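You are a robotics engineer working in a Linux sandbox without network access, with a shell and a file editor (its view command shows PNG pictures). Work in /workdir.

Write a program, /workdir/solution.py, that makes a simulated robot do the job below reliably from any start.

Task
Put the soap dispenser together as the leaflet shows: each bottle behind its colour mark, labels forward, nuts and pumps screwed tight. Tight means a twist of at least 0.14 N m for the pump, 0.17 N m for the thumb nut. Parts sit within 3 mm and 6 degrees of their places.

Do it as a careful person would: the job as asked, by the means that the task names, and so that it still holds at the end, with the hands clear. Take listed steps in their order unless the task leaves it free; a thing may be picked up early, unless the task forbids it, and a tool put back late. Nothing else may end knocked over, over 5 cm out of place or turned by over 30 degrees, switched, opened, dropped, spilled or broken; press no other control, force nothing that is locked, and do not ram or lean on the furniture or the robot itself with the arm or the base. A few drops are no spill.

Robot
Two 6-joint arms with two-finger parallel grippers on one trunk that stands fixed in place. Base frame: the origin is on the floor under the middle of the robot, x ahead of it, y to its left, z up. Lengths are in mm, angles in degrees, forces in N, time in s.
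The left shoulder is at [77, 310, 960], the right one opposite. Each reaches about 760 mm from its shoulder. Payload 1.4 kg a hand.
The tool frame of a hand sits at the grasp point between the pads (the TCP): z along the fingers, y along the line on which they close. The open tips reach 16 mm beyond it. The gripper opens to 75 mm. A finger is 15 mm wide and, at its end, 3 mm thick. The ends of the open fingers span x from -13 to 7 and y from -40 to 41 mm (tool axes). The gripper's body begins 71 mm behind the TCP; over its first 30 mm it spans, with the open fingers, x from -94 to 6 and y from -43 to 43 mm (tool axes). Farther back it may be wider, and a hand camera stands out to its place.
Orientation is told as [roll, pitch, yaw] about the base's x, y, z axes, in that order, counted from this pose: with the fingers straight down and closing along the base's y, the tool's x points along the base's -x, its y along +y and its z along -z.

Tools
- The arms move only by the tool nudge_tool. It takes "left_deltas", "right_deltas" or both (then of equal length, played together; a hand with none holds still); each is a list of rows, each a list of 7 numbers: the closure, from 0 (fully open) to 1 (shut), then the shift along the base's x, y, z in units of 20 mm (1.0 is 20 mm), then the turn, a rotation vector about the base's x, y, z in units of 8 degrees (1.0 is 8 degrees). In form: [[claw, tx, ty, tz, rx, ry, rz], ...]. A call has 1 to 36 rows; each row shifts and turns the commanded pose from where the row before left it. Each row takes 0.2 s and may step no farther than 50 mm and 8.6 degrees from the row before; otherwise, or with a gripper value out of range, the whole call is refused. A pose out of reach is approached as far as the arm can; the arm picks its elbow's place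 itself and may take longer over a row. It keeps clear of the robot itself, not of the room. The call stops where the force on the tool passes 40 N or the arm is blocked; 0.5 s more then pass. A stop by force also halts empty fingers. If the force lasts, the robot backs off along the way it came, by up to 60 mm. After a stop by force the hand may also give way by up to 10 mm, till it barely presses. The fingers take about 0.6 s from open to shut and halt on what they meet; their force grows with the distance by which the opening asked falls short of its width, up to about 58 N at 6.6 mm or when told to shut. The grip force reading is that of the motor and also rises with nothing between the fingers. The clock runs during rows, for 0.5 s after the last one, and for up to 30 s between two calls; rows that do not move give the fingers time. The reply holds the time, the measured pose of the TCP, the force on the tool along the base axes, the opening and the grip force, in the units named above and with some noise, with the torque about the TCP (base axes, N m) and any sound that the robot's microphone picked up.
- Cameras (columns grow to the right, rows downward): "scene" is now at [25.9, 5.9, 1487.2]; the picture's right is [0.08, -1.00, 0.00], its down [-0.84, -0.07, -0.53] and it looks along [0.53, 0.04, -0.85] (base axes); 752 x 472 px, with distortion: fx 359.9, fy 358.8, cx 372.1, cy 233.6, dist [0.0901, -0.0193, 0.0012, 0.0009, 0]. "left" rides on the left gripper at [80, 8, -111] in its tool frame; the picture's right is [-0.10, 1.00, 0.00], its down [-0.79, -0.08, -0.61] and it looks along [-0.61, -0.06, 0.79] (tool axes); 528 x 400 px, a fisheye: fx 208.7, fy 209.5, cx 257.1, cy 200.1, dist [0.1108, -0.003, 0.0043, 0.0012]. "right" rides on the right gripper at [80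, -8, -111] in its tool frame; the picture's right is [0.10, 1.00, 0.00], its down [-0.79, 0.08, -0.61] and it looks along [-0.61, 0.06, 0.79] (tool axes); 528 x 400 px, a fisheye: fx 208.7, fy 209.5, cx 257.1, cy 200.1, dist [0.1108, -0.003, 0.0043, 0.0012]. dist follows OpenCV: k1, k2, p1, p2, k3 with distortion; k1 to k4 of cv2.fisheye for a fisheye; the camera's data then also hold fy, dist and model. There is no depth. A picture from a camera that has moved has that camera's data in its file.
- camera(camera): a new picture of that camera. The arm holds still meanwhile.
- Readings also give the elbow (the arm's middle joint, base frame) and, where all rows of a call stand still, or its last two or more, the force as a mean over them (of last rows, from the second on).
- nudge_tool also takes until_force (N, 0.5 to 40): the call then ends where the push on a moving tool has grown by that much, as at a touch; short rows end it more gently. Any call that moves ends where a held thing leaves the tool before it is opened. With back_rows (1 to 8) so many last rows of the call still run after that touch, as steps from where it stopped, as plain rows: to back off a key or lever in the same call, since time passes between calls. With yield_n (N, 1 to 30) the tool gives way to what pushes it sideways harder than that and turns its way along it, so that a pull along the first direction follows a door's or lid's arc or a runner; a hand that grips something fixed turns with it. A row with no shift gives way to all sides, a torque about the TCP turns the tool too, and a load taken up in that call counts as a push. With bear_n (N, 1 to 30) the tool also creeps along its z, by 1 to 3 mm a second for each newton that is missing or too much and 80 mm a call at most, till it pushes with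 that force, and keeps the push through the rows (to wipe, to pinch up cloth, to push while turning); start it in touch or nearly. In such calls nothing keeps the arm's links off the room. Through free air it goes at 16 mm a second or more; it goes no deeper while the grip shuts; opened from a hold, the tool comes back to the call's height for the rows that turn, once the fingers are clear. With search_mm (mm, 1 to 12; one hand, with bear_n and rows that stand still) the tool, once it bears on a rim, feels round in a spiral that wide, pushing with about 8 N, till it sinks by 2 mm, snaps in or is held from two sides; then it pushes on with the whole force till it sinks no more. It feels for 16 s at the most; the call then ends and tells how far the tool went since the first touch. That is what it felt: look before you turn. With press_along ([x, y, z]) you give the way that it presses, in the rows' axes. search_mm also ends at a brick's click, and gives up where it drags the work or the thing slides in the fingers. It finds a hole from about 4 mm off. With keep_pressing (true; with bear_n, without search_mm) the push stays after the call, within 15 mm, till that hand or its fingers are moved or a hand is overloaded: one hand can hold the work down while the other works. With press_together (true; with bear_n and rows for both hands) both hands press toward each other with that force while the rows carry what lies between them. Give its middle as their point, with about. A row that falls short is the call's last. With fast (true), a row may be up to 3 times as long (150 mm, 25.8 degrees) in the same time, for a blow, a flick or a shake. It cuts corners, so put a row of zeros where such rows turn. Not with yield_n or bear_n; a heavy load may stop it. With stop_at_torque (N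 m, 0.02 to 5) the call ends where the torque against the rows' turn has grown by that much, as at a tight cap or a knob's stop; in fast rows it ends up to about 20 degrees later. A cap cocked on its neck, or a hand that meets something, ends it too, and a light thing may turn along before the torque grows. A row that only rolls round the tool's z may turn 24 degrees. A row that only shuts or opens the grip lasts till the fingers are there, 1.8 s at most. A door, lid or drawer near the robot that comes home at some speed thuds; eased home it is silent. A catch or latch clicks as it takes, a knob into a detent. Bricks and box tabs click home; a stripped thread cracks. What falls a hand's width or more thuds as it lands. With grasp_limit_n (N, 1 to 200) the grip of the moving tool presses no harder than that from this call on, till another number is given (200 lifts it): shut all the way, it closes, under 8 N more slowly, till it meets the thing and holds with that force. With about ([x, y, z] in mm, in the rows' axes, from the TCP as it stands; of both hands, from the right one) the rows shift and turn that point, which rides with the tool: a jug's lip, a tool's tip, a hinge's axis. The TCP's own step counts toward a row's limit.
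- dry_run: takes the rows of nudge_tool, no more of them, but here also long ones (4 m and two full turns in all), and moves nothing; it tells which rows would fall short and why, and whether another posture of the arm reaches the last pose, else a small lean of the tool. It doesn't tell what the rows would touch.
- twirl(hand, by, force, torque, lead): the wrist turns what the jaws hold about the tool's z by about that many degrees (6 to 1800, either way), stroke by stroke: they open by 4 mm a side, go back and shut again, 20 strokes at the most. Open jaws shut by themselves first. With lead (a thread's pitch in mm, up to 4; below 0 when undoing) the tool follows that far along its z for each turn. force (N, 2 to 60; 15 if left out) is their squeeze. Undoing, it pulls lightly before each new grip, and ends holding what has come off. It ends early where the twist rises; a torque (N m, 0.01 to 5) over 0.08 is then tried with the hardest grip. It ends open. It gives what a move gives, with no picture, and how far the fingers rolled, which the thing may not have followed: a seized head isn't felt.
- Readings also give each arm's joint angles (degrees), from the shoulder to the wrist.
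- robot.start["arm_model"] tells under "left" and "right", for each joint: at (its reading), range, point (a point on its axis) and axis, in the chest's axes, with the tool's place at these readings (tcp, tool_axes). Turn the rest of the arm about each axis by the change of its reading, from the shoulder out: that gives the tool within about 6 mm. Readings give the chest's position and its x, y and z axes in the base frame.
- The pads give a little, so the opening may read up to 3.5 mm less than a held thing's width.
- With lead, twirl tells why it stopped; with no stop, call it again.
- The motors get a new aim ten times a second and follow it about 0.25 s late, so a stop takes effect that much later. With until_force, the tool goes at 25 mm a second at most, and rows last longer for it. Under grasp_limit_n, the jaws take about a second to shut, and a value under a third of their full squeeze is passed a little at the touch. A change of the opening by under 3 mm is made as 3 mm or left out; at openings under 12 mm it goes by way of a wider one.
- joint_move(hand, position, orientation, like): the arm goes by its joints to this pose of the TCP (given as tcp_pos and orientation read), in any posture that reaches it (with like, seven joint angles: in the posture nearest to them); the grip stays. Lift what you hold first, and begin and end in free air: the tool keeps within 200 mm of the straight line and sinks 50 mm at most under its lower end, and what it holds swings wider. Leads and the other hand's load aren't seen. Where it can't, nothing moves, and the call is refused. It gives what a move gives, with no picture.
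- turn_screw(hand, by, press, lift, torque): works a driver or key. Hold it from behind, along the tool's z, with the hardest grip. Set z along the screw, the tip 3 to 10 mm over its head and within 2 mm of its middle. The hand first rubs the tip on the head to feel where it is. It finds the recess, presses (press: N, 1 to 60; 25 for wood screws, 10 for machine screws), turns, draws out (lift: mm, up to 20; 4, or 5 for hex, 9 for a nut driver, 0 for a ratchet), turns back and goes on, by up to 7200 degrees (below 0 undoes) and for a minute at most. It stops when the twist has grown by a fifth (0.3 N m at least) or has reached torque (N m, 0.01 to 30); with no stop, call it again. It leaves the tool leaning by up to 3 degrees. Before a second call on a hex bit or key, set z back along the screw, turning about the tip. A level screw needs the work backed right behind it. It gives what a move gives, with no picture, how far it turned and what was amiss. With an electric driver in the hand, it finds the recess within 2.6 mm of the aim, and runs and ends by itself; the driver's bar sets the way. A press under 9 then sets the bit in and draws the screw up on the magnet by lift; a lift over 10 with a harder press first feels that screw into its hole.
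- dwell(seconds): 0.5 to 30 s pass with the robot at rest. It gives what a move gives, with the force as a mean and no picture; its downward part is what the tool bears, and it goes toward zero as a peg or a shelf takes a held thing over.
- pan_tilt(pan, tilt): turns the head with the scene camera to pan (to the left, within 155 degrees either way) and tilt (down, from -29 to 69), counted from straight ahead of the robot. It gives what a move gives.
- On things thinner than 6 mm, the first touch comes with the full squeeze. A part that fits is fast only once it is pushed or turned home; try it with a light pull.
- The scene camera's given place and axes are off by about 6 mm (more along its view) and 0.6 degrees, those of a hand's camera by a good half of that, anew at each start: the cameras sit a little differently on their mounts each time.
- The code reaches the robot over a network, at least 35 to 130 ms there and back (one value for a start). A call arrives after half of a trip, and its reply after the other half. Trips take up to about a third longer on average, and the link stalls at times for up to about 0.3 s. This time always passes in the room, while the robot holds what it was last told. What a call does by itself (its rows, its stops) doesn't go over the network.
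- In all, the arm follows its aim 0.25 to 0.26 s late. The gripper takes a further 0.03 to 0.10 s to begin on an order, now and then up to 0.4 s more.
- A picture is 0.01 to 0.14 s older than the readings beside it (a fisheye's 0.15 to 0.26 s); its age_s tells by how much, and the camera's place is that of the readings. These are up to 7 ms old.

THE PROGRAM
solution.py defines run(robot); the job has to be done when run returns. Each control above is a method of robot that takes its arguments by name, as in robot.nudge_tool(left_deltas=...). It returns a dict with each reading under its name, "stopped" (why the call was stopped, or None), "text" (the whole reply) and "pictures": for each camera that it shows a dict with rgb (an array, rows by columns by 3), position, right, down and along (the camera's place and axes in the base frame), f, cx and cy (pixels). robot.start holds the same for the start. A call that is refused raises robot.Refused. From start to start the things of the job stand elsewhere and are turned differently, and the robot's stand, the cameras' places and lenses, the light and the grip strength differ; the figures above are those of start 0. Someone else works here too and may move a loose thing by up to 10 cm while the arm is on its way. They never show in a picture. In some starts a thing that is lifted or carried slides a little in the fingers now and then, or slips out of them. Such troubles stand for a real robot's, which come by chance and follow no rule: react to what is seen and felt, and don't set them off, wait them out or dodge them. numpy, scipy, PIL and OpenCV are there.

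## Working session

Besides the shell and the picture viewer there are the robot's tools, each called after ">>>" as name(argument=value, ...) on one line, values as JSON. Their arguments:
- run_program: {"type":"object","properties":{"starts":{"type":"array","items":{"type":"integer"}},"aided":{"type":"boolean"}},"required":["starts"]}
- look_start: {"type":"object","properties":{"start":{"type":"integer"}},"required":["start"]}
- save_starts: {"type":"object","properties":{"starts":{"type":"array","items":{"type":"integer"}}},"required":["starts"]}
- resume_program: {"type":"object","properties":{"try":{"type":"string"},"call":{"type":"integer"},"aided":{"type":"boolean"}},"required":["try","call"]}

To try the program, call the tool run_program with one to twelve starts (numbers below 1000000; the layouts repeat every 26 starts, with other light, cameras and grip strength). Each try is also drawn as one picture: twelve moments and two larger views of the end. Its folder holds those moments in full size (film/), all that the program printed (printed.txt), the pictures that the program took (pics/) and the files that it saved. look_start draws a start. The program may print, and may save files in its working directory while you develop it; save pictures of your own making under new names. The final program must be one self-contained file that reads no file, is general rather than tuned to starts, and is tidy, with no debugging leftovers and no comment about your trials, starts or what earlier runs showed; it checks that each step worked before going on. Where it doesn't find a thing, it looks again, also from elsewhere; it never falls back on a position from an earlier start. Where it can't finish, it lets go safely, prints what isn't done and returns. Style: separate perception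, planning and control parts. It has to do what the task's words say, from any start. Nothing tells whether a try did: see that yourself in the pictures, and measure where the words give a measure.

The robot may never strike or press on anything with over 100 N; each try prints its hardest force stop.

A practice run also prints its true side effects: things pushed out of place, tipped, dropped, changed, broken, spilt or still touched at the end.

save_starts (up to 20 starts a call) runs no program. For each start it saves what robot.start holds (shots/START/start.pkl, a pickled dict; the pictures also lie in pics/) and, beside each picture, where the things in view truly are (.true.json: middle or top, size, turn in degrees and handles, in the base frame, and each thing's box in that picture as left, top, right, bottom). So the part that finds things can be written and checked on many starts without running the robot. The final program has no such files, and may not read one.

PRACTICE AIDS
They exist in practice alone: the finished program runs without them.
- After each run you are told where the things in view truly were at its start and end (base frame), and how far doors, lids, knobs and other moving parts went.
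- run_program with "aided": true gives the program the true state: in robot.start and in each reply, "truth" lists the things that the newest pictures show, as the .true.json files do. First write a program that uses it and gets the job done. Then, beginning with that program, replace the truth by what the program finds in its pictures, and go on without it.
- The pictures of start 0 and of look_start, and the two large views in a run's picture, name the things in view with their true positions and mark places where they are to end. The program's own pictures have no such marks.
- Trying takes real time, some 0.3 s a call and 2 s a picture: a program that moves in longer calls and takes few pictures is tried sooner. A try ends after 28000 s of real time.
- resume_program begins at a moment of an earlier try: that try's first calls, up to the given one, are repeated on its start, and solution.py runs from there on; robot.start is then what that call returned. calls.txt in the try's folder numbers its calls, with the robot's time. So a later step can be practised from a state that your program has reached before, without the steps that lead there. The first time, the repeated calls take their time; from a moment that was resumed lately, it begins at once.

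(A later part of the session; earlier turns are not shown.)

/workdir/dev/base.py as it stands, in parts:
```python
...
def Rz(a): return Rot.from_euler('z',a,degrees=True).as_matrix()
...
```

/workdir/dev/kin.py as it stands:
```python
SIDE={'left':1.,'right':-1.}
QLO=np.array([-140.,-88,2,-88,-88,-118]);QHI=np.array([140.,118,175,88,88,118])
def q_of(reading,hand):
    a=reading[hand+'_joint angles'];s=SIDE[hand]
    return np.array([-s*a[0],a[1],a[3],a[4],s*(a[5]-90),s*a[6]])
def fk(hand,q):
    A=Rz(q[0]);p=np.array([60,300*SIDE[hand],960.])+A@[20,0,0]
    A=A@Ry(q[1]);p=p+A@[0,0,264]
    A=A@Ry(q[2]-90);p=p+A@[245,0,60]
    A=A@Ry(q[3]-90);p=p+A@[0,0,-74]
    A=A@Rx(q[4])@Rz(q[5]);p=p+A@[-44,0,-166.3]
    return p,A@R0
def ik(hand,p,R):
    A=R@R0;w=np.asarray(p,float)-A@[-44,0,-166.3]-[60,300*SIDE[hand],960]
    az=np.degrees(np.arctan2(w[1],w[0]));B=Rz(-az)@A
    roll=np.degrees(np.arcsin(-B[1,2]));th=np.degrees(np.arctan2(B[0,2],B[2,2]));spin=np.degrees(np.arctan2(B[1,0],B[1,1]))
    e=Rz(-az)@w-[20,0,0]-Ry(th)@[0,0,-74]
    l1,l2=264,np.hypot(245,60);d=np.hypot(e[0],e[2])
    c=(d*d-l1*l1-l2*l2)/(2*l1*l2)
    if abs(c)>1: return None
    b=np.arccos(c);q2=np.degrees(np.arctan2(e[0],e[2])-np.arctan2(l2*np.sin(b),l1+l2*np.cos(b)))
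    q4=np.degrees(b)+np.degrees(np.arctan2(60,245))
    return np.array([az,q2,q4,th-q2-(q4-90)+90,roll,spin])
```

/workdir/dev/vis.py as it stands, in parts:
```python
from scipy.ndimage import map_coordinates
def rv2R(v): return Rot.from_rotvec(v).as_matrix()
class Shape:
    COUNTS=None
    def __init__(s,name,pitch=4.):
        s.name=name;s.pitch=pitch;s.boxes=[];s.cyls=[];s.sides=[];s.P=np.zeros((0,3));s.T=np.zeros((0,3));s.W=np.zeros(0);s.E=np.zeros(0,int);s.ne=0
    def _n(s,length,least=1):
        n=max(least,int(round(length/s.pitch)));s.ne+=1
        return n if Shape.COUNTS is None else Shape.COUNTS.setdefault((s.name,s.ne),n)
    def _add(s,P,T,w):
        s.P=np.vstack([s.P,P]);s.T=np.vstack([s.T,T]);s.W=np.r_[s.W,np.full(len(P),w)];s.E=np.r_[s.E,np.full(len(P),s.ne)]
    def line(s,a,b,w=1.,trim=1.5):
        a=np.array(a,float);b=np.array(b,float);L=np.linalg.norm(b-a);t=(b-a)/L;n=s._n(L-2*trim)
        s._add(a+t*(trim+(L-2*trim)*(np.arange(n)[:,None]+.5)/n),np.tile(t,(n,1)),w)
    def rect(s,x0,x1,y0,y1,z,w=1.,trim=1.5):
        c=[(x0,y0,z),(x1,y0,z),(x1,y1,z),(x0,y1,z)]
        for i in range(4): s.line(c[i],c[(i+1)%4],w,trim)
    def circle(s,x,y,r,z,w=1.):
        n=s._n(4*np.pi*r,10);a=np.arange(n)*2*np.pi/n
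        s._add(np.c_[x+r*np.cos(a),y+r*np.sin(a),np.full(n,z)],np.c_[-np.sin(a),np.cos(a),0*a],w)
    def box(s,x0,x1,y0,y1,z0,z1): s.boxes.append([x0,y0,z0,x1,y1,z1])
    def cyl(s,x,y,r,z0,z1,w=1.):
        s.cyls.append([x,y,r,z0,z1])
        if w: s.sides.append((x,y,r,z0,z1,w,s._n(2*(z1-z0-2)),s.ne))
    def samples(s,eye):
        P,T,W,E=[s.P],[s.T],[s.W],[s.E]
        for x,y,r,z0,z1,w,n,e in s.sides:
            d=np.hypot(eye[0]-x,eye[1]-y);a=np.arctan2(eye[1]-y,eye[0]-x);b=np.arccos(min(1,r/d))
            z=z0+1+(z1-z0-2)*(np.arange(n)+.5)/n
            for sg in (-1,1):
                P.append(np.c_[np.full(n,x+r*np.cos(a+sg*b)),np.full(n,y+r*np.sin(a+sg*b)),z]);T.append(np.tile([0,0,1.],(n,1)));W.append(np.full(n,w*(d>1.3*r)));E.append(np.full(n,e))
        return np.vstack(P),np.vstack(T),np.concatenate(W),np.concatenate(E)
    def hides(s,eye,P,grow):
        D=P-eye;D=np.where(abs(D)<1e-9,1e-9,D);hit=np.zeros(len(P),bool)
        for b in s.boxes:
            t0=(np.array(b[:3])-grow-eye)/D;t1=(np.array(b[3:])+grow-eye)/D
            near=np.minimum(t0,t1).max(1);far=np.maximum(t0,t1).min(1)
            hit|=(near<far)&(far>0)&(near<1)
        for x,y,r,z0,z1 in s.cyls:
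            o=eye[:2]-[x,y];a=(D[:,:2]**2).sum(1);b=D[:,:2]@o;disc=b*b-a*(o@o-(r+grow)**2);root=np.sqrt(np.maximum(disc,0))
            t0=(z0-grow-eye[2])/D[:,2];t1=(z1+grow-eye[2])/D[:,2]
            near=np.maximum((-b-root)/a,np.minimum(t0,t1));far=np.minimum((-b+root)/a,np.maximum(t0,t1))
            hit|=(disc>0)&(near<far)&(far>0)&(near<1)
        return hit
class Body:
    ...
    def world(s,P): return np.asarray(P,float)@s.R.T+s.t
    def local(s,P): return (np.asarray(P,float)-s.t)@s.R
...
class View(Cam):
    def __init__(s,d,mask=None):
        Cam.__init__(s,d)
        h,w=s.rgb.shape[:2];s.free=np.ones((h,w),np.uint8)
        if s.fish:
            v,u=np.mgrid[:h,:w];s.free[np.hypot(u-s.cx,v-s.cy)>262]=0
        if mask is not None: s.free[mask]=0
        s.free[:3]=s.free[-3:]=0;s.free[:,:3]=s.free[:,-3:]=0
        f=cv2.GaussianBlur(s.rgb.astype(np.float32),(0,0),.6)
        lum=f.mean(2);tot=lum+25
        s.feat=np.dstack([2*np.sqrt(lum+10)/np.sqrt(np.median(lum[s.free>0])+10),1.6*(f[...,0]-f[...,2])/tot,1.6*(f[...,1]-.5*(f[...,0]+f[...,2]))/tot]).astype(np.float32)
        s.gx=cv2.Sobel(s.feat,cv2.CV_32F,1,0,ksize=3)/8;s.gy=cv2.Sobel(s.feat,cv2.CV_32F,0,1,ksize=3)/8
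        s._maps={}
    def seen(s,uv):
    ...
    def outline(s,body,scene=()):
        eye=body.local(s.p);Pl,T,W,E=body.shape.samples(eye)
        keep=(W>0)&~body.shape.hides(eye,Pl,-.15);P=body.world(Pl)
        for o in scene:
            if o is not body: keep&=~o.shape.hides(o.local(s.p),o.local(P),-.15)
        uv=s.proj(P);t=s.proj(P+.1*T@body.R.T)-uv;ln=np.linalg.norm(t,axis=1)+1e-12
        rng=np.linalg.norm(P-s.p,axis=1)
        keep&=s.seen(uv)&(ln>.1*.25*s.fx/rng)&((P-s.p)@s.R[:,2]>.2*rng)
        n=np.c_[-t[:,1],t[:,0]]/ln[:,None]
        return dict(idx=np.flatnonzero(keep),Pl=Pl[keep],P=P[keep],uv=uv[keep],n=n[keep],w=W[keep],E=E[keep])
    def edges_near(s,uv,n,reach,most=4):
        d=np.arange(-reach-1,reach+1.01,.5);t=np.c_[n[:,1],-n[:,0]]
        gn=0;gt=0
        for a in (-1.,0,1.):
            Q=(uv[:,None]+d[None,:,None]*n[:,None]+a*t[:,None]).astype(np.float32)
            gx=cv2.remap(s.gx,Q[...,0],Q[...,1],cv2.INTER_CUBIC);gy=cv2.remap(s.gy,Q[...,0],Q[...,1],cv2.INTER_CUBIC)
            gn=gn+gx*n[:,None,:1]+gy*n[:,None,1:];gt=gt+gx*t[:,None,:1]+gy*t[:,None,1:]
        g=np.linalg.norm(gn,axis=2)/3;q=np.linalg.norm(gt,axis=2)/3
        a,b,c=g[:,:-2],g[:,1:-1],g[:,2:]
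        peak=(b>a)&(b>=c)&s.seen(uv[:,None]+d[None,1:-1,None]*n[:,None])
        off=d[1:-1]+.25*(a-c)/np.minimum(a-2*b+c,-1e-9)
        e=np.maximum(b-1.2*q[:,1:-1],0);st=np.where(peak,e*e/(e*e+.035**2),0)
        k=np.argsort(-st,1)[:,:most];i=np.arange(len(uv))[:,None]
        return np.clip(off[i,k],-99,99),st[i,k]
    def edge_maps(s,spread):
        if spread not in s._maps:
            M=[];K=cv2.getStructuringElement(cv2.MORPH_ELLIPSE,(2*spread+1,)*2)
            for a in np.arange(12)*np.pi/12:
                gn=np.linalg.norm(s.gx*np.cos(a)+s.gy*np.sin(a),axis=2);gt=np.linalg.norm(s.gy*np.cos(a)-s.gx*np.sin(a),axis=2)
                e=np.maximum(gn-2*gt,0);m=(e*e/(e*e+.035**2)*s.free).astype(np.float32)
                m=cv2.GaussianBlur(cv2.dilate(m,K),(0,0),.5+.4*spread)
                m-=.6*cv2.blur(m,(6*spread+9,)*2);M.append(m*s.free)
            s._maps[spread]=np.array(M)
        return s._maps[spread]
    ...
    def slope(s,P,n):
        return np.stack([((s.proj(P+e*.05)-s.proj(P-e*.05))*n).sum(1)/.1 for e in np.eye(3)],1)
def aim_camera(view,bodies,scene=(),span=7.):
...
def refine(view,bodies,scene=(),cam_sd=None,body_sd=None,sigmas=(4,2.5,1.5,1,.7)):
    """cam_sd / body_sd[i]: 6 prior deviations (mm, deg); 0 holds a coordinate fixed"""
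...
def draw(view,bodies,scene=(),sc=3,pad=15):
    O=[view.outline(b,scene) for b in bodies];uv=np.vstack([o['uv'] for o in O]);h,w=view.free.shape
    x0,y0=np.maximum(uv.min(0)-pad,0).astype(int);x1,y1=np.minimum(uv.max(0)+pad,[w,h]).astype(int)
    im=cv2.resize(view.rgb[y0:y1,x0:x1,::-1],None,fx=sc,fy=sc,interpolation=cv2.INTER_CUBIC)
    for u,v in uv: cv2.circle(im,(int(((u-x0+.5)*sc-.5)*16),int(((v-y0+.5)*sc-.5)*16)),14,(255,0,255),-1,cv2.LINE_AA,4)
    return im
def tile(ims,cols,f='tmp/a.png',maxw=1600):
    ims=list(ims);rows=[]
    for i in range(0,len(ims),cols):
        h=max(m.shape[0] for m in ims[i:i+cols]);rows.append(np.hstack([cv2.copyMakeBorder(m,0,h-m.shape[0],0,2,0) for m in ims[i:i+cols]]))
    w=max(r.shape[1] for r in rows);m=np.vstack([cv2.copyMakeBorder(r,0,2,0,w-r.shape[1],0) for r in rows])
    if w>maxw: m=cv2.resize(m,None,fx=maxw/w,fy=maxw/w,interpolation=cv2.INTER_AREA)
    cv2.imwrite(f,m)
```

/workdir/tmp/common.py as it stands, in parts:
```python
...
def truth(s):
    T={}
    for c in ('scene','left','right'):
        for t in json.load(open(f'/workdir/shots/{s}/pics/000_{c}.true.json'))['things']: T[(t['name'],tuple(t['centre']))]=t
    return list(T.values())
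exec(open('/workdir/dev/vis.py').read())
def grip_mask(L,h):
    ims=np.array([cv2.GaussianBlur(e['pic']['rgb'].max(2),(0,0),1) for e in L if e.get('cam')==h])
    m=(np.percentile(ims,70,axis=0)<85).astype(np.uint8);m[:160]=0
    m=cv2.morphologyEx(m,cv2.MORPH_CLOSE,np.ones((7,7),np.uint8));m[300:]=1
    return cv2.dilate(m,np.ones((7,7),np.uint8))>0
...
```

View /workdir/tmp/a.png

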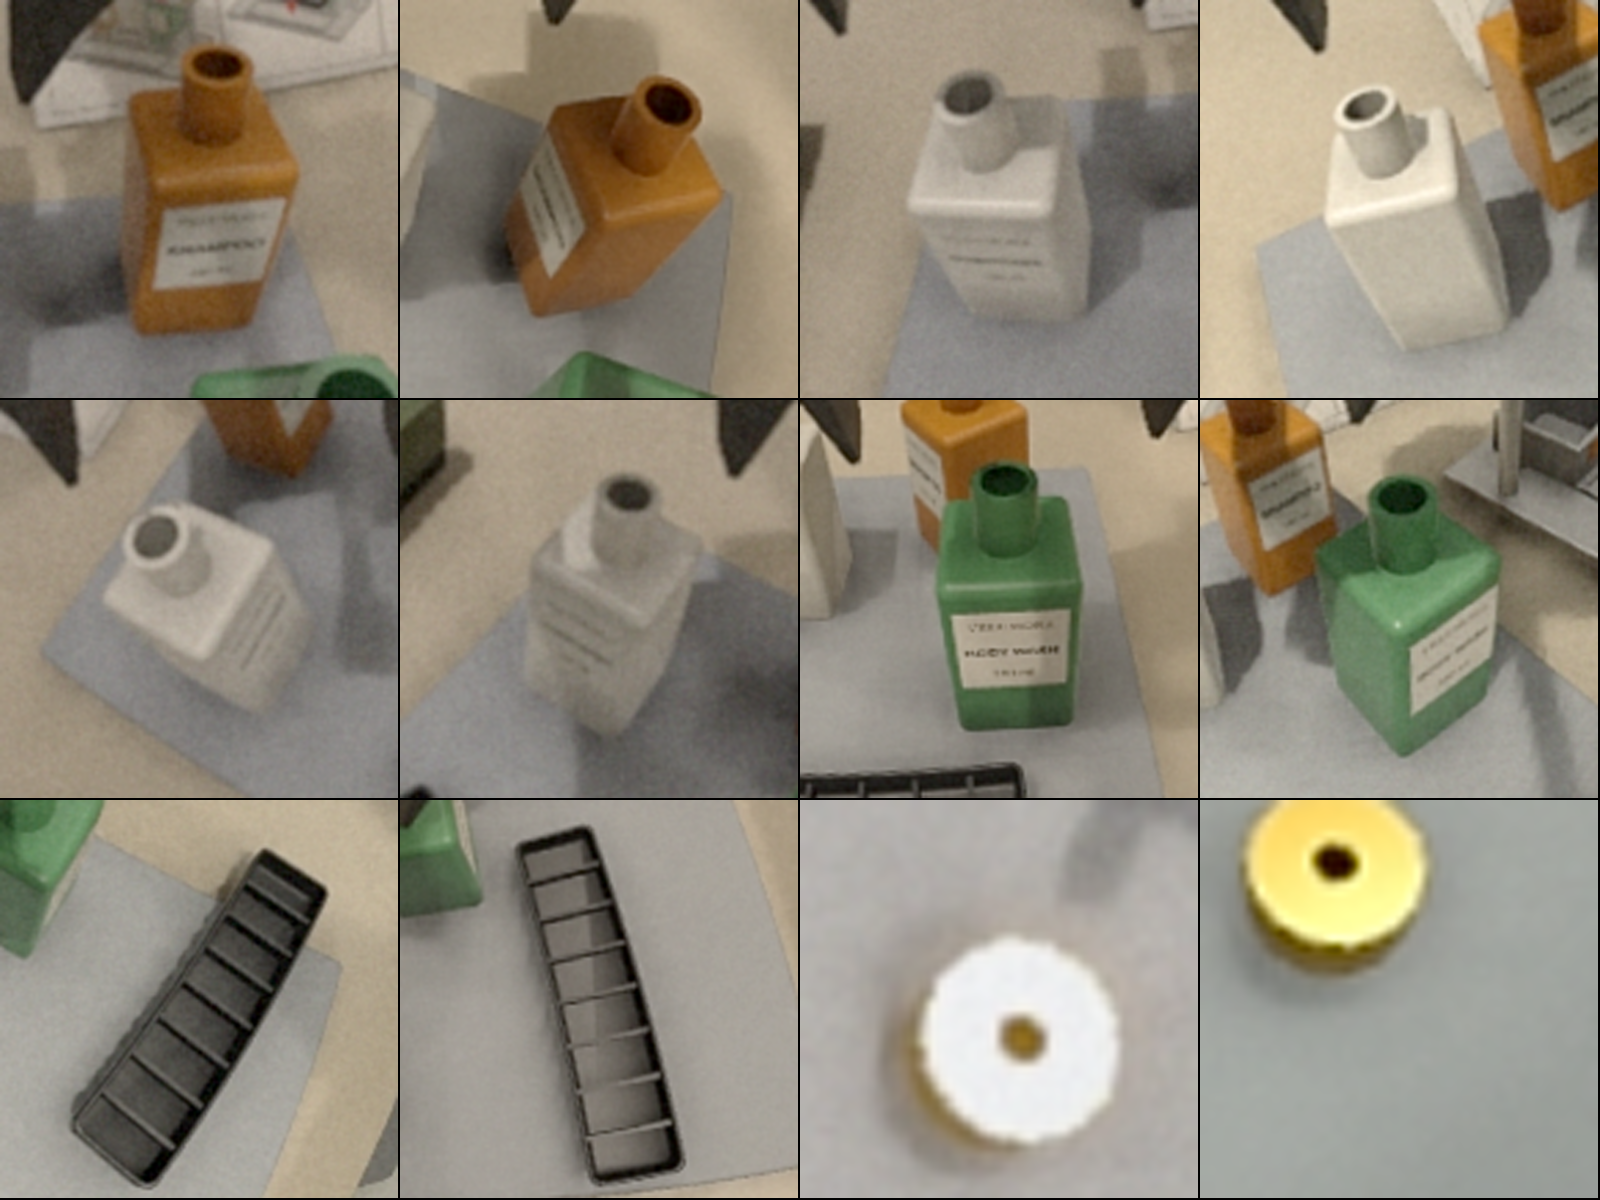

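```bash
cd /workdir; python3 - <<'E'
s=open('dev/vis.py').read()
a=s.index('class Shape:');b=s.index('    def hides(')
new='''class Shape:
    COUNTS=None
    def __init__(s,name,pitch=4.):
        s.name=name;s.pitch=pitch;s.boxes=[];s.cyls=[];s.rows=np.zeros((0,16));s.ne=0
    def _n(s,length,least=1):
        n=max(least,int(round(length/s.pitch)));s.ne+=1
        return n if Shape.COUNTS is None else Shape.COUNTS.setdefault((s.name,s.ne),n)
    def _add(s,P,T,A,B,r,w,crease):
        one=np.ones((len(P),1));s.rows=np.vstack([s.rows,np.hstack([P,one*T,one*A,one*B,one*r,one*w,one*crease,one*s.ne])])
    def line(s,a,b,w=1.,faces=((0,0,0),(0,0,0)),r=0.,crease=1.,trim=1.5):
        a=np.array(a,float);b=np.array(b,float);L=np.linalg.norm(b-a);t=(b-a)/L;trim+=r;n=s._n(L-2*trim)
        s._add(a+t*(trim+(L-2*trim)*(np.arange(n)[:,None]+.5)/n),t,faces[0],faces[1],r,w,crease)
    def rect(s,x0,x1,y0,y1,z,w=1.,up=0,r=0.,crease=1.,trim=1.5):
        c=[(x0,y0,z),(x1,y0,z),(x1,y1,z),(x0,y1,z)];N=np.array([(0,-1,0),(1,0,0),(0,1,0),(-1,0,0)])
        for i in range(4): s.line(c[i],c[(i+1)%4],w,(N[i]*abs(up),(0,0,up)),r,crease,trim)
    def circle(s,x,y,rad,z,w=1.,up=0,r=0.,crease=1.):
        n=s._n(4*np.pi*rad,10);a=np.arange(n)*2*np.pi/n;N=np.c_[np.cos(a),np.sin(a),0*a]
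        s._add(rad*N+[x,y,z],np.c_[-np.sin(a),np.cos(a),0*a],N*abs(up),(0,0,up),r,w,crease)
    def box(s,x0,x1,y0,y1,z0,z1): s.boxes.append([x0,y0,z0,x1,y1,z1])
    def block(s,x0,x1,y0,y1,z0,z1,w=1.,r=0.,crease=1.,foot=1.):
        s.box(x0,x1,y0,y1,z0,z1);s.rect(x0,x1,y0,y1,z1,w,1,r,crease)
        if foot: s.rect(x0,x1,y0,y1,z0,w*foot,-1,r,crease)
        if z1-z0>12:
            for x,a in ((x0,-1),(x1,1)):
                for y,b in ((y0,-1),(y1,1)): s.line((x,y,z0),(x,y,z1),w,((a,0,0),(0,b,0)),r,crease)
    def cyl(s,x,y,rad,z0,z1,w=1.):
        s.cyls.append([x,y,rad,z0,z1])
        if w:
            n=s._n(2*(z1-z0-2));P=np.c_[np.full(n,x),np.full(n,y),z0+1+(z1-z0-2)*(np.arange(n)+.5)/n]
            for sg in (-1,1): s._add(P,(0,0,sg),0*P,0*P,-rad,w,1)
    def samples(s,eye):
        P,T,A,B=(s.rows[:,i:i+3] for i in (0,3,6,9));r,w,crease,E=s.rows[:,12:].T
        C=P-r[:,None]*(A+B);d=eye-C;m=np.cross(T,d);dist=np.linalg.norm(m,axis=1)+1e-9;m/=dist[:,None]
        a=(A*d).sum(1)>0;b=(B*d).sum(1)>0;plain=~A.any(1)
        m*=np.where((m*(A+B)).sum(1)<0,-1,1)[:,None]
        k=np.minimum(abs(r)/dist,.9)[:,None];m=m*np.sqrt(1-k*k)+k*np.cross(m,T)*np.sign((np.cross(m,T)*d).sum(1))[:,None]
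        Q=C+abs(r)[:,None]*np.where((a&b)[:,None],(A+B)*.707,m)
        return Q,T,w*np.where(plain,dist>1.3*abs(r),np.where(a&b,crease,a|b)),E.astype(int),np.where((r<0)[:,None],Q,P)
'''
s=s[:a]+new+s[b:]
s=s.replace("Pl,T,W,E=body.shape.samples(eye)\n        keep=(W>0)&~body.shape.hides(eye,Pl,-.15)","Pl,T,W,E,K=body.shape.samples(eye)\n        keep=(W>0)&~body.shape.hides(eye,K,-.15)")
open('dev/vis.py','w').write(s)
E
cat > tmp/shapes0.py <<'E'
def NS(p): return type('o',(),p)
HP=dict(bx=120,by=62,bz=9,br=1.5,wz=37.5,yc=22,pitch=56.3,pin=25.3,px=85.2,py=29,postx=108.7,postr=5.7,postz=103,studr=2.3,studz=117,rx=81.6,ry0=-55.5,ry1=-12.5,rz=11)
def holder_shape(p):
    g=NS(p);s=Shape('holder')
    s.block(-g.bx,g.bx,-g.by,g.by,0,g.bz,r=g.br,crease=.7,foot=.5)
    s.rect(-g.px,g.px,g.yc-g.py,g.yc+g.py,g.wz,.5)
    s.box(-g.px,g.px,g.yc-g.py,g.yc-g.pin,g.bz,g.wz);s.box(-g.px,g.px,g.yc+g.pin,g.yc+g.py,g.bz,g.wz)
    xs=[-g.px]
    for i in (-1,0,1):
        s.rect(i*g.pitch-g.pin,i*g.pitch+g.pin,g.yc-g.pin,g.yc+g.pin,g.wz);xs+=[i*g.pitch-g.pin,i*g.pitch+g.pin]
    xs.append(g.px)
    for i in range(4): s.box(xs[2*i],xs[2*i+1],g.yc-g.py,g.yc+g.py,g.bz,g.wz)
    for a in (-1,1):
        for b in (-1,1): s.line((a*g.px,g.yc+b*g.py,g.bz),(a*g.px,g.yc+b*g.py,g.wz),.5)
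        s.cyl(a*g.postx,g.yc,g.postr,g.bz,g.postz,.5);s.cyl(a*g.postx,g.yc,g.studr,g.postz,g.studz,.5);s.circle(a*g.postx,g.yc,g.postr,g.postz,1);s.circle(a*g.postx,g.yc,g.studr,g.studz,1)
        s.circle(a*g.postx,g.yc,g.postr,g.bz,1)
    s.rect(-g.rx,g.rx,g.ry0,g.ry1,g.rz,.3)
    return s
BP=dict(h=24,z0=0,sz=92,r=4,nr=11,ni=8,top=114)
def bottle_shape(p):
    g=NS(p);s=Shape('bottle',3)
    s.block(-g.h,g.h,-g.h,g.h,g.z0,g.sz,r=g.r,crease=.25);s.cyl(0,0,g.nr,g.sz,g.top);s.circle(0,0,g.nr,g.top,.7,1,crease=.6);s.circle(0,0,g.ni,g.top);s.circle(0,0,g.nr,g.sz,.4)
    return s
PP=dict(x=119,y=21,t=4,pitch=56.3,hr=12,sx=108.7,sr=3.5)
def plate_shape(p):
    g=NS(p);s=Shape('plate',3)
    s.rect(-g.x,g.x,-g.y,g.y,g.t);s.box(-g.x,g.x,-g.y,g.y,0,g.t)
    for i in (-1,0,1): s.circle(i*g.pitch,0,g.hr,g.t)
    for i in (-1,1): s.circle(i*g.sx,0,g.sr,g.t)
    return s
NP=dict(r=12.3,h=15,hole=3,z0=0)
def nut_shape(p):
    g=NS(p);s=Shape('nut',2.5)
    s.cyl(0,0,g.r,g.z0,g.h);s.circle(0,0,g.r,g.h);s.circle(0,0,g.r,g.z0,.5);s.circle(0,0,g.hole,g.h)
    return s
DP=dict(x=80,y=20,h=17,z0=0,r=1,rib=20,ribz=15)
def pan_shape(p):
    g=NS(p);s=Shape('pan',3)
    s.box(-g.x,g.x,-g.y,g.y,g.z0,g.h);s.rect(-g.x,g.x,-g.y,g.y,g.h,1,1,g.r,.2,5);s.rect(-g.x,g.x,-g.y,g.y,g.z0,1,-1,g.r,.2,5)
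    return s
UP=dict(cr=15,ch=24,r=2,sr=4.5,hr=10,h0=35,h1=45,ny=26,nx=4,n0=36,n1=43,tr=2,tl=60)
def pump_shape(p):
    g=NS(p);s=Shape('pump',2.5)
    s.cyl(0,0,g.cr,0,g.ch);s.circle(0,0,g.cr,0,1,-1);s.circle(0,0,g.cr,g.ch,1,1,g.r,.3)
    s.cyl(0,0,g.sr,g.ch,g.h0);s.cyl(0,0,g.hr,g.h0,g.h1);s.circle(0,0,g.hr,g.h0,1,-1,1,.3);s.circle(0,0,g.hr,g.h1,1,1,1,.5)
    s.block(-g.nx,g.nx,-g.ny,-g.hr+1,g.n0,g.n1,r=.8,crease=.3)
    s.cyl(0,0,g.tr,-g.tl,0,.5)
    return s
OP=dict(x=110,y=160,z=9,r=1.5)
def board_shape(p):
    g=NS(p);s=Shape('board',8);s.block(-g.x,g.x,-g.y,g.y,0,g.z,r=g.r,crease=.5,foot=.5);return s
RP=dict(x=100,y0=90,y1=130,z1=81,z0=76,leg=95)
def rack_shape(p):
    g=NS(p);s=Shape('rack',5);s.block(-g.x,g.x,g.y0,g.y1,g.z0,g.z1,foot=.5)
    s.box(-g.x,-g.leg,g.y0,g.y1,9,g.z0);s.box(g.leg,g.x,g.y0,g.y1,9,g.z0)
    return s
MAKE=dict(holder=holder_shape,bottle=bottle_shape,plate=plate_shape,nut=nut_shape,pan=pan_shape,pump=pump_shape,board=board_shape,rack=rack_shape)
import os
DIMS=pickle.load(open('/workdir/tmp/dims.pkl','rb')) if os.path.exists('/workdir/tmp/dims.pkl') else dict(holder=HP,bottle=BP,plate=PP,nut=NP,pan=DP,pump=UP,board=OP,rack=RP)
def world_of(tr):
    B=[];mk=lambda n:MAKE[n](DIMS[n])
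    for t in tr:
        n=t['name'];c=np.array([*t['centre'][:2],t['foot_top_z'][0]]);R=Rz(t['yaw'])
        k={'dispenser holder':'holder','lock plate':'plate','thumb nut':'nut','drip pan':'pan','pump':'pump','bottle board':'board','pump board':'board'}.get(n,'bottle' if 'refill' in n else None)
        if k=='pump': c=c+R@[0,5.5,60]
        if k: B.append(Body(mk(k),c,R))
        if n=='pump board': B.append(Body(mk('rack'),c,R))
    return B
E
cat > tmp/f3.py <<'E'
exec(open('tmp/common.py').read());exec(open('tmp/shapes0.py').read())
items=[];keys=[]
for run,s in (('006_start13',13),('006_start3',3),('006_start18',18)):
    L=pickle.load(open(f'runs/{run}/log.pkl','rb'));M={h:grip_mask(L,h) for h in SIDE};W=world_of(truth(s))
    for i,e in enumerate(L):
        if e['tag'] in('start','scene'): continue
        v=View(e['pic'],M[e['cam']]);p0,R00=v.p.copy(),v.R.copy()
        sc=aim_camera(v,W,W,span=8);O,H=refine(v,W,W,cam_sd=[20]*3+[5]*3);v._maps={}
        c=np.concatenate([o['c'] for o in O]).mean()
        items.append(v);keys.append((run,s,i,v.p,v.R,c))
        if run=='006_start13' and i in (20,23,27,35): items[-1]=draw(v,W,W,sc=2.5)
pickle.dump(keys,open('tmp/poses3.pkl','wb'));print(np.round([k[-1] for k in keys],2))
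tile([i for i in items if isinstance(i,np.ndarray)],2,maxw=2000)
E
time python3 tmp/f3.py
```

```text
[0.72 0.71 0.71 0.75 0.71 0.69 0.68 0.68 0.76 0.66 0.74 0.73 0.67 0.67 0.71 0.72 0.73 0.69 0.7  0.64 0.7  0.68 0.69 0.65 0.7  0.65 0.66 0.68 0.65 0.68 0.68 0.68 0.69 0.71 0.7  0.69 0.64 0.67 0.66
 0.68 0.66 0.73 0.71 0.71 0.61 0.64 0.64 0.68 0.67 0.62 0.59 0.64 0.64 0.59 0.65 0.62 0.62 0.73 0.7  0.64 0.65 0.64 0.66 0.63 0.63 0.59 0.58 0.68 0.73 0.7  0.68 0.69 0.69 0.7  0.69 0.68 0.69 0.67
 0.71 0.7  0.65 0.72 0.67 0.69 0.69 0.64 0.69 0.71 0.71 0.66 0.68 0.66 0.66 0.67 0.7  0.64 0.63 0.64 0.66 0.67 0.67 0.72 0.74 0.67 0.69 0.66 0.62 0.71 0.65 0.67 0.68 0.67 0.73 0.71 0.72 0.7  0.74
 0.72 0.71 0.73 0.74 0.7  0.73 0.73 0.71 0.7  0.7  0.71 0.74 0.72 0.72 0.73]
real	1m55.490s
user	2m40.237s
sys	0m2.058s
```

View /workdir/tmp/a.png

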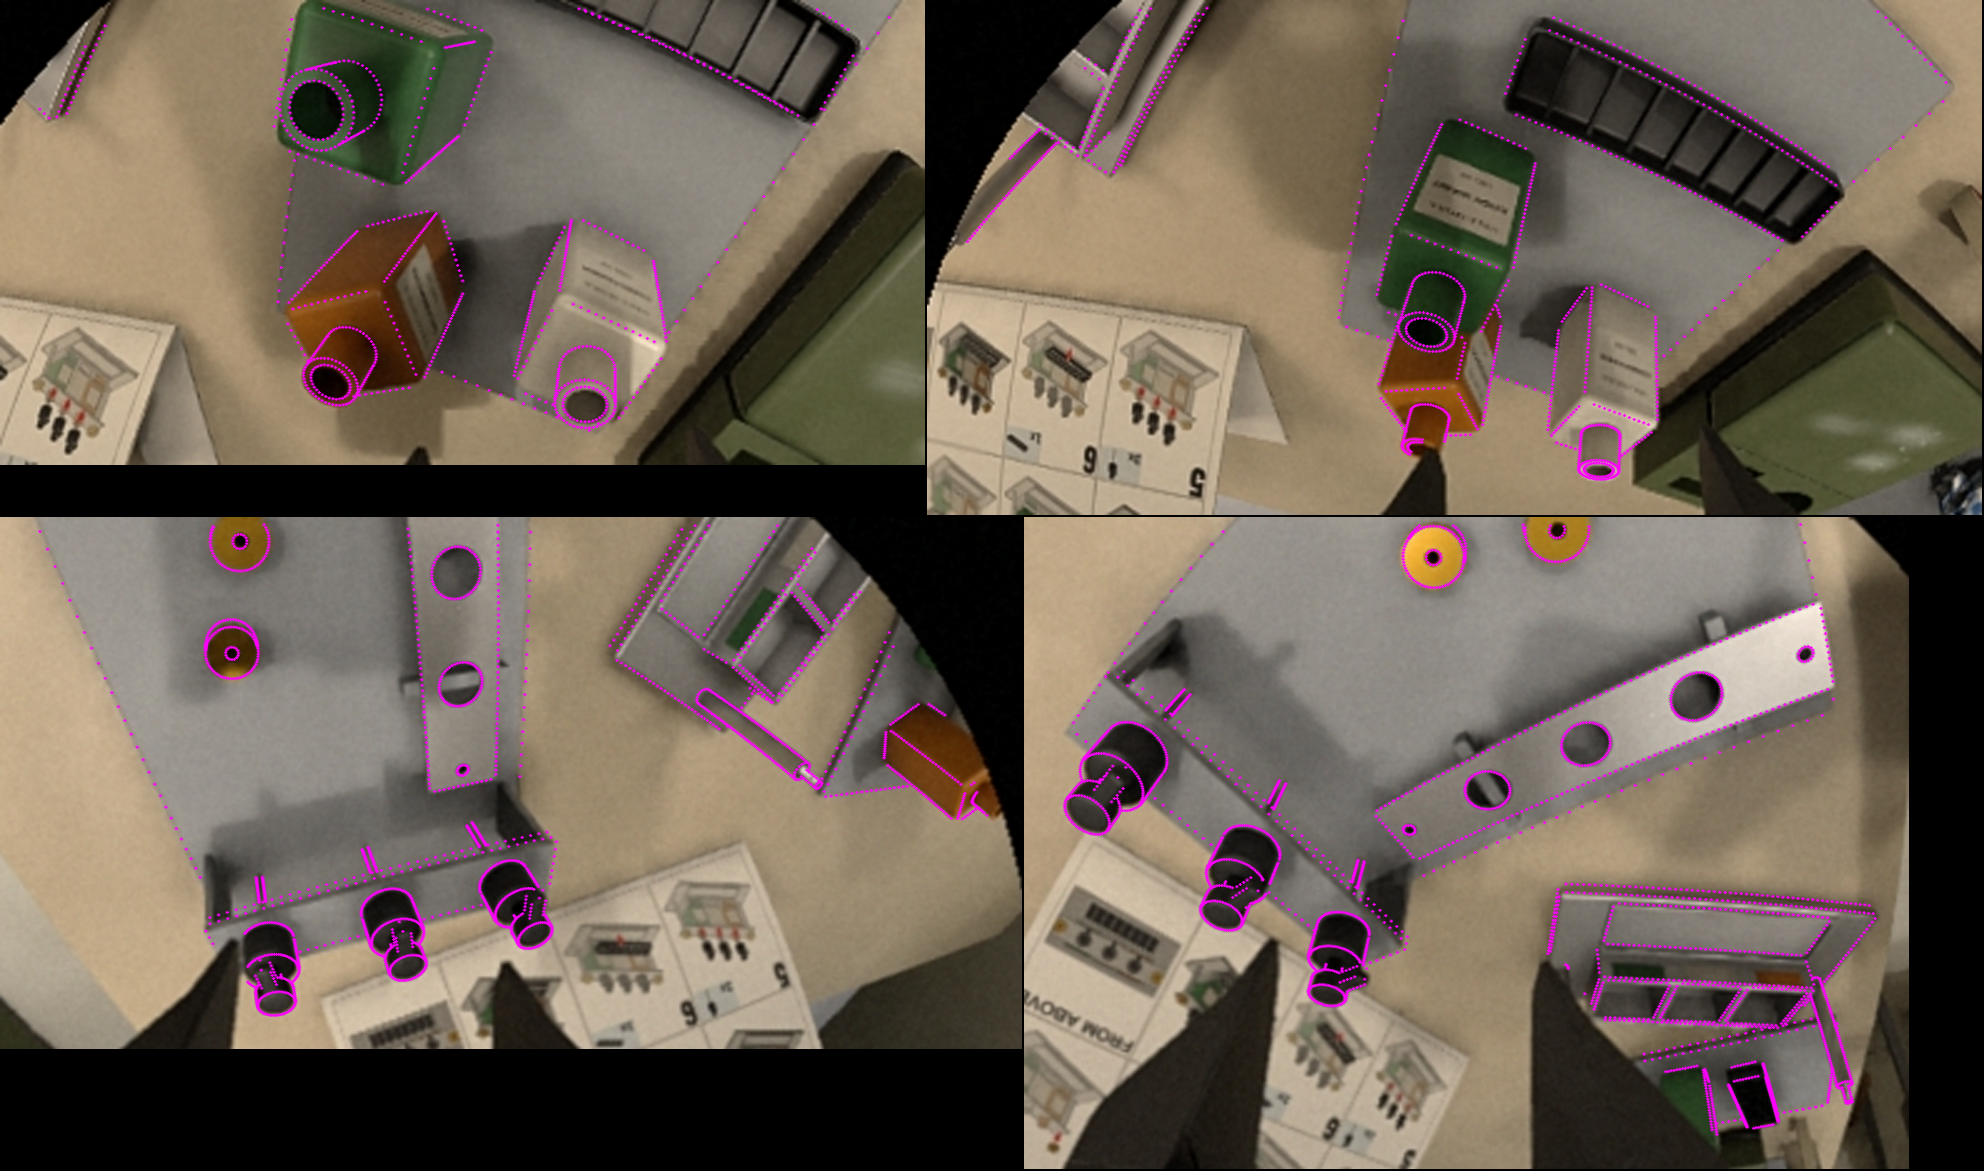

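```bash
cd /workdir; cat > tmp/f4.py <<'E'
import os; os.environ['OMP_NUM_THREADS']='1';os.environ['OPENBLAS_NUM_THREADS']='1'
exec(open('tmp/common.py').read());exec(open('tmp/shapes0.py').read())
keys=pickle.load(open('tmp/poses3.pkl','rb'));Ls={};V=[]
for run,s,i,p,R,c in keys:
    if run not in Ls: L=pickle.load(open(f'runs/{run}/log.pkl','rb'));Ls[run]=(L,{h:grip_mask(L,h) for h in SIDE})
    L,M=Ls[run];v=View(L[i]['pic'],M[L[i]['cam']]);v.p,v.R=p,R;V.append(v)
FIX={('board','z'),('holder','studz'),('plate','t'),('pan','rib'),('pan','ribz'),('rack','leg'),('pump','tl')}
free=[(n,k) for n in DIMS for k in DIMS[n] if (n,k) not in FIX];Shape.COUNTS={};D0={n:dict(d) for n,d in DIMS.items()}
for sig in (2,1.5,1.2,1,1,.8,.8,.7,.7,.7,.7,.7):
    Sd={f:MAKE[f[0]]({**DIMS[f[0]],f[1]:DIMS[f[0]][f[1]]+.05}) for f in free};HH=np.eye(len(free))*2.;gg=np.array([2.*(D0[n][k]-DIMS[n][k]) for n,k in free]);cs=[]
    for v,key in zip(V,keys):
        W=world_of(truth(key[1]));bs=[[.3,.3,0,0,0,.3]]*len(W)
        O,_=refine(v,W,W,[20]*3+[5]*3,bs,sigmas=(sig,))
        sd=np.array([[20]*3+[5]*3]+bs,float);sd[:,3:]=np.radians(sd[:,3:]);sd=sd.ravel();act=sd>0;Js=[];ws=[];rs=[]
        for i,(b,o) in enumerate(zip(W,O)):
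            if not len(o['P']): continue
            Pw=b.world(o['Pl']);G=v.slope(Pw,o['n']);J=np.zeros((len(Pw),len(sd)+len(free)))
            J[:,:3]=-G;J[:,3:6]=-np.cross(Pw-v.p,G);J[:,6*i+6:6*i+9]=G;J[:,6*i+9:6*i+12]=np.cross(Pw-b.t,G)
            eye=b.local(v.p);P0=b.shape.samples(eye)[0][o['idx']]
            for k,f in enumerate(free):
                if f[0]==b.shape.name: J[:,len(sd)+k]=np.clip((((Sd[f].samples(eye)[0][o['idx']]-P0)@b.R.T)*G).sum(1)/.05,-9,9)
            near=np.clip(np.linalg.norm(G,axis=1),0,1.2)**2
            Js.append(J);ws.append(near*o['c']*o['w']/(1+sig**2));rs.append(o['r']);cs.append(o['c'].mean())
        J=np.vstack(Js)[:,np.r_[act,np.ones(len(free),bool)]];w=np.concatenate(ws);r=np.concatenate(rs);H=J.T@(J*w[:,None]);g=J.T@(w*r);n=act.sum()
        K=np.linalg.solve(H[:n,:n]+np.diag(1/sd[act]**2),H[:n,n:]).T;HH+=H[n:,n:]-K@H[:n,n:];gg+=g[n:]
    d=np.linalg.solve(HH,gg)
    for (n,k),x in zip(free,d): DIMS[n][k]=round(DIMS[n][k]+float(np.clip(x*1.2,-1.5,1.5)),2)
    for n in DIMS:
        for k in ('r','br'):
            if k in DIMS[n] and n!='nut': DIMS[n][k]=max(DIMS[n][k],0.)
    print(sig,np.mean(cs).round(3),flush=True)
for n in DIMS: print(n,DIMS[n])
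pickle.dump(DIMS,open('tmp/dims.pkl','wb'));pickle.dump([(*k[:3],v.p,v.R) for k,v in zip(keys,V)],open('tmp/poses4.pkl','wb'))
E
time python3 tmp/f4.py
```

```text
2 0.809
1.5 0.803
1.2 0.794
1 0.78
1 0.781
0.8 0.76
0.8 0.756
0.7 0.741
0.7 0.742
0.7 0.742
0.7 0.741
0.7 0.742
holder {'bx': 118.84, 'by': 60.66, 'bz': 10.81, 'br': 0.0, 'wz': 39.12, 'yc': 22.05, 'pitch': 55.99, 'pin': 25.07, 'px': 84.73, 'py': 28.9, 'postx': 108.11, 'postr': 5.74, 'postz': 103.39, 'studr': 2.27, 'studz': 117, 'rx': 82.82, 'ry0': -56.09, 'ry1': -12.66, 'rz': 12.87}
bottle {'h': 23.55, 'z0': 1.35, 'sz': 90.22, 'r': 4.29, 'nr': 10.59, 'ni': 7.34, 'top': 114.58}
plate {'x': 119.25, 'y': 21.29, 't': 4, 'pitch': 55.92, 'hr': 11.87, 'sx': 108.03, 'sr': 2.86}
nut {'r': 12.29, 'h': 14.15, 'hole': 2.22, 'z0': 5.82}
pan {'x': 79.03, 'y': 18.96, 'h': 16.35, 'z0': 2.38, 'r': 0.0, 'rib': 20, 'ribz': 15}
pump {'cr': 14.28, 'ch': 20.22, 'r': 0.47, 'sr': 4.4, 'hr': 9.47, 'h0': 35.0, 'h1': 44.45, 'ny': 25.52, 'nx': 3.67, 'n0': 37.62, 'n1': 43.53, 'tr': 2.22, 'tl': 60}
board {'x': 110.03, 'y': 160.02, 'z': 9, 'r': 3.1}
rack {'x': 99.73, 'y0': 94.09, 'y1': 133.93, 'z1': 81.33, 'z0': 76.57, 'leg': 95}
real	2m44.272s
user	2m41.232s
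sys	0m1.388s
```

```bash
cd /workdir; python3 - <<'E'
s=open('dev/vis.py').read()
a=s.index("        f=cv2.GaussianBlur(s.rgb");b=s.index("        s._maps={}")
s=s[:a]+'''        f=cv2.GaussianBlur((s.rgb.astype(np.float32)/255)**GAMMA,(0,0),.6)
        lum=f.mean(2);mid=np.median(lum[s.free>0])
        feat=np.dstack([lum,1.2*(f[...,0]-f[...,2]),1.6*(f[...,1]-.5*(f[...,0]+f[...,2]))])
        s.gain=(1/GAMMA/mid/(cv2.GaussianBlur(lum,(0,0),1.)/mid+.08)**(1-.5/GAMMA)).astype(np.float32)
        s.gx=cv2.Sobel(feat,cv2.CV_32F,1,0,ksize=3)/8;s.gy=cv2.Sobel(feat,cv2.CV_32F,0,1,ksize=3)/8
'''+s[b:]
s=s.replace("e=np.maximum(b-1.2*q[:,1:-1],0);","Q=(uv[:,None]+d[None,1:-1,None]*n[:,None]).astype(np.float32)\n        e=np.maximum(b-1.2*q[:,1:-1],0)*cv2.remap(s.gain,Q[...,0],Q[...,1],cv2.INTER_LINEAR);")
s=s.replace("e=np.maximum(gn-2*gt,0);","e=np.maximum(gn-2*gt,0)*s.gain;")
s=s.replace("def rv2R","GAMMA=2.2\ndef rv2R")
open('dev/vis.py','w').write(s)
s=open('tmp/f4.py').read()
s=s.replace("keys=pickle.load(open('tmp/poses3.pkl','rb'))","import sys;GAMMA=float(sys.argv[1]);keys=pickle.load(open('tmp/poses4.pkl','rb'))").replace("for run,s,i,p,R,c in keys","for run,s,i,p,R in keys").replace("(2,1.5,1.2,1,1,.8,.8,.7,.7,.7,.7,.7)","(1.2,1,1,.8,.8,.7,.7,.7,.7,.7)")
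s=s.replace("tmp/dims.pkl','wb","tmp/dims_%s.pkl'%sys.argv[1],'wb").replace("open('tmp/poses4.pkl','wb')","open('tmp/poses4_%s.pkl'%sys.argv[1],'wb')").replace("('holder','studz'),","")
open('tmp/f4.py','w').write(s)
E
(python3 tmp/f4.py 2.2 | tail -9 > tmp/o1 &  python3 tmp/f4.py 1.5 | tail -9 > tmp/o2; wait); cat tmp/o1 tmp/o2
```

```text
0.7 0.724
holder {'bx': 118.55, 'by': 60.4, 'bz': 10.66, 'br': 0.0, 'wz': 39.17, 'yc': 21.98, 'pitch': 55.92, 'pin': 25.32, 'px': 84.65, 'py': 28.72, 'postx': 108.02, 'postr': 5.91, 'postz': 103.39, 'studr': 2.62, 'studz': 116.55, 'rx': 83.11, 'ry0': -56.09, 'ry1': -12.85, 'rz': 12.98}
bottle {'h': 23.8, 'z0': 0.55, 'sz': 89.8, 'r': 4.23, 'nr': 10.82, 'ni': 7.8, 'top': 114.36}
plate {'x': 118.89, 'y': 20.96, 't': 4, 'pitch': 55.94, 'hr': 12.3, 'sx': 107.93, 'sr': 3.48}
nut {'r': 12.2, 'h': 15.21, 'hole': 3.04, 'z0': 3.9}
pan {'x': 79.72, 'y': 19.62, 'h': 17.04, 'z0': 2.18, 'r': 0.0, 'rib': 20, 'ribz': 15}
pump {'cr': 14.82, 'ch': 20.68, 'r': 1.06, 'sr': 5.06, 'hr': 9.82, 'h0': 34.68, 'h1': 44.58, 'ny': 25.53, 'nx': 3.05, 'n0': 36.99, 'n1': 44.06, 'tr': 2.44, 'tl': 60}
board {'x': 110.16, 'y': 160.3, 'z': 9, 'r': 2.53}
rack {'x': 99.8, 'y0': 94.51, 'y1': 134.54, 'z1': 81.11, 'z0': 75.8, 'leg': 95}
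0.7 0.74
holder {'bx': 118.62, 'by': 60.48, 'bz': 10.73, 'br': 0.0, 'wz': 39.14, 'yc': 21.99, 'pitch': 55.92, 'pin': 25.23, 'px': 84.64, 'py': 28.75, 'postx': 108.01, 'postr': 5.84, 'postz': 103.38, 'studr': 2.5, 'studz': 116.66, 'rx': 83.07, 'ry0': -56.07, 'ry1': -12.83, 'rz': 13.03}
bottle {'h': 23.74, 'z0': 0.71, 'sz': 89.91, 'r': 4.24, 'nr': 10.79, 'ni': 7.64, 'top': 114.38}
plate {'x': 118.97, 'y': 21.06, 't': 4, 'pitch': 55.92, 'hr': 12.17, 'sx': 107.92, 'sr': 3.3}
nut {'r': 12.21, 'h': 14.91, 'hole': 2.85, 'z0': 4.38}
pan {'x': 79.52, 'y': 19.44, 'h': 16.76, 'z0': 2.47, 'r': 0.0, 'rib': 20, 'ribz': 15}
pump {'cr': 14.63, 'ch': 20.37, 'r': 0.75, 'sr': 4.84, 'hr': 9.7, 'h0': 34.66, 'h1': 44.46, 'ny': 25.42, 'nx': 3.26, 'n0': 37.05, 'n1': 43.73, 'tr': 2.37, 'tl': 60}
board {'x': 110.22, 'y': 160.32, 'z': 9, 'r': 2.95}
rack {'x': 99.8, 'y0': 94.5, 'y1': 134.5, 'z1': 80.97, 'z0': 75.86, 'leg': 95}
```

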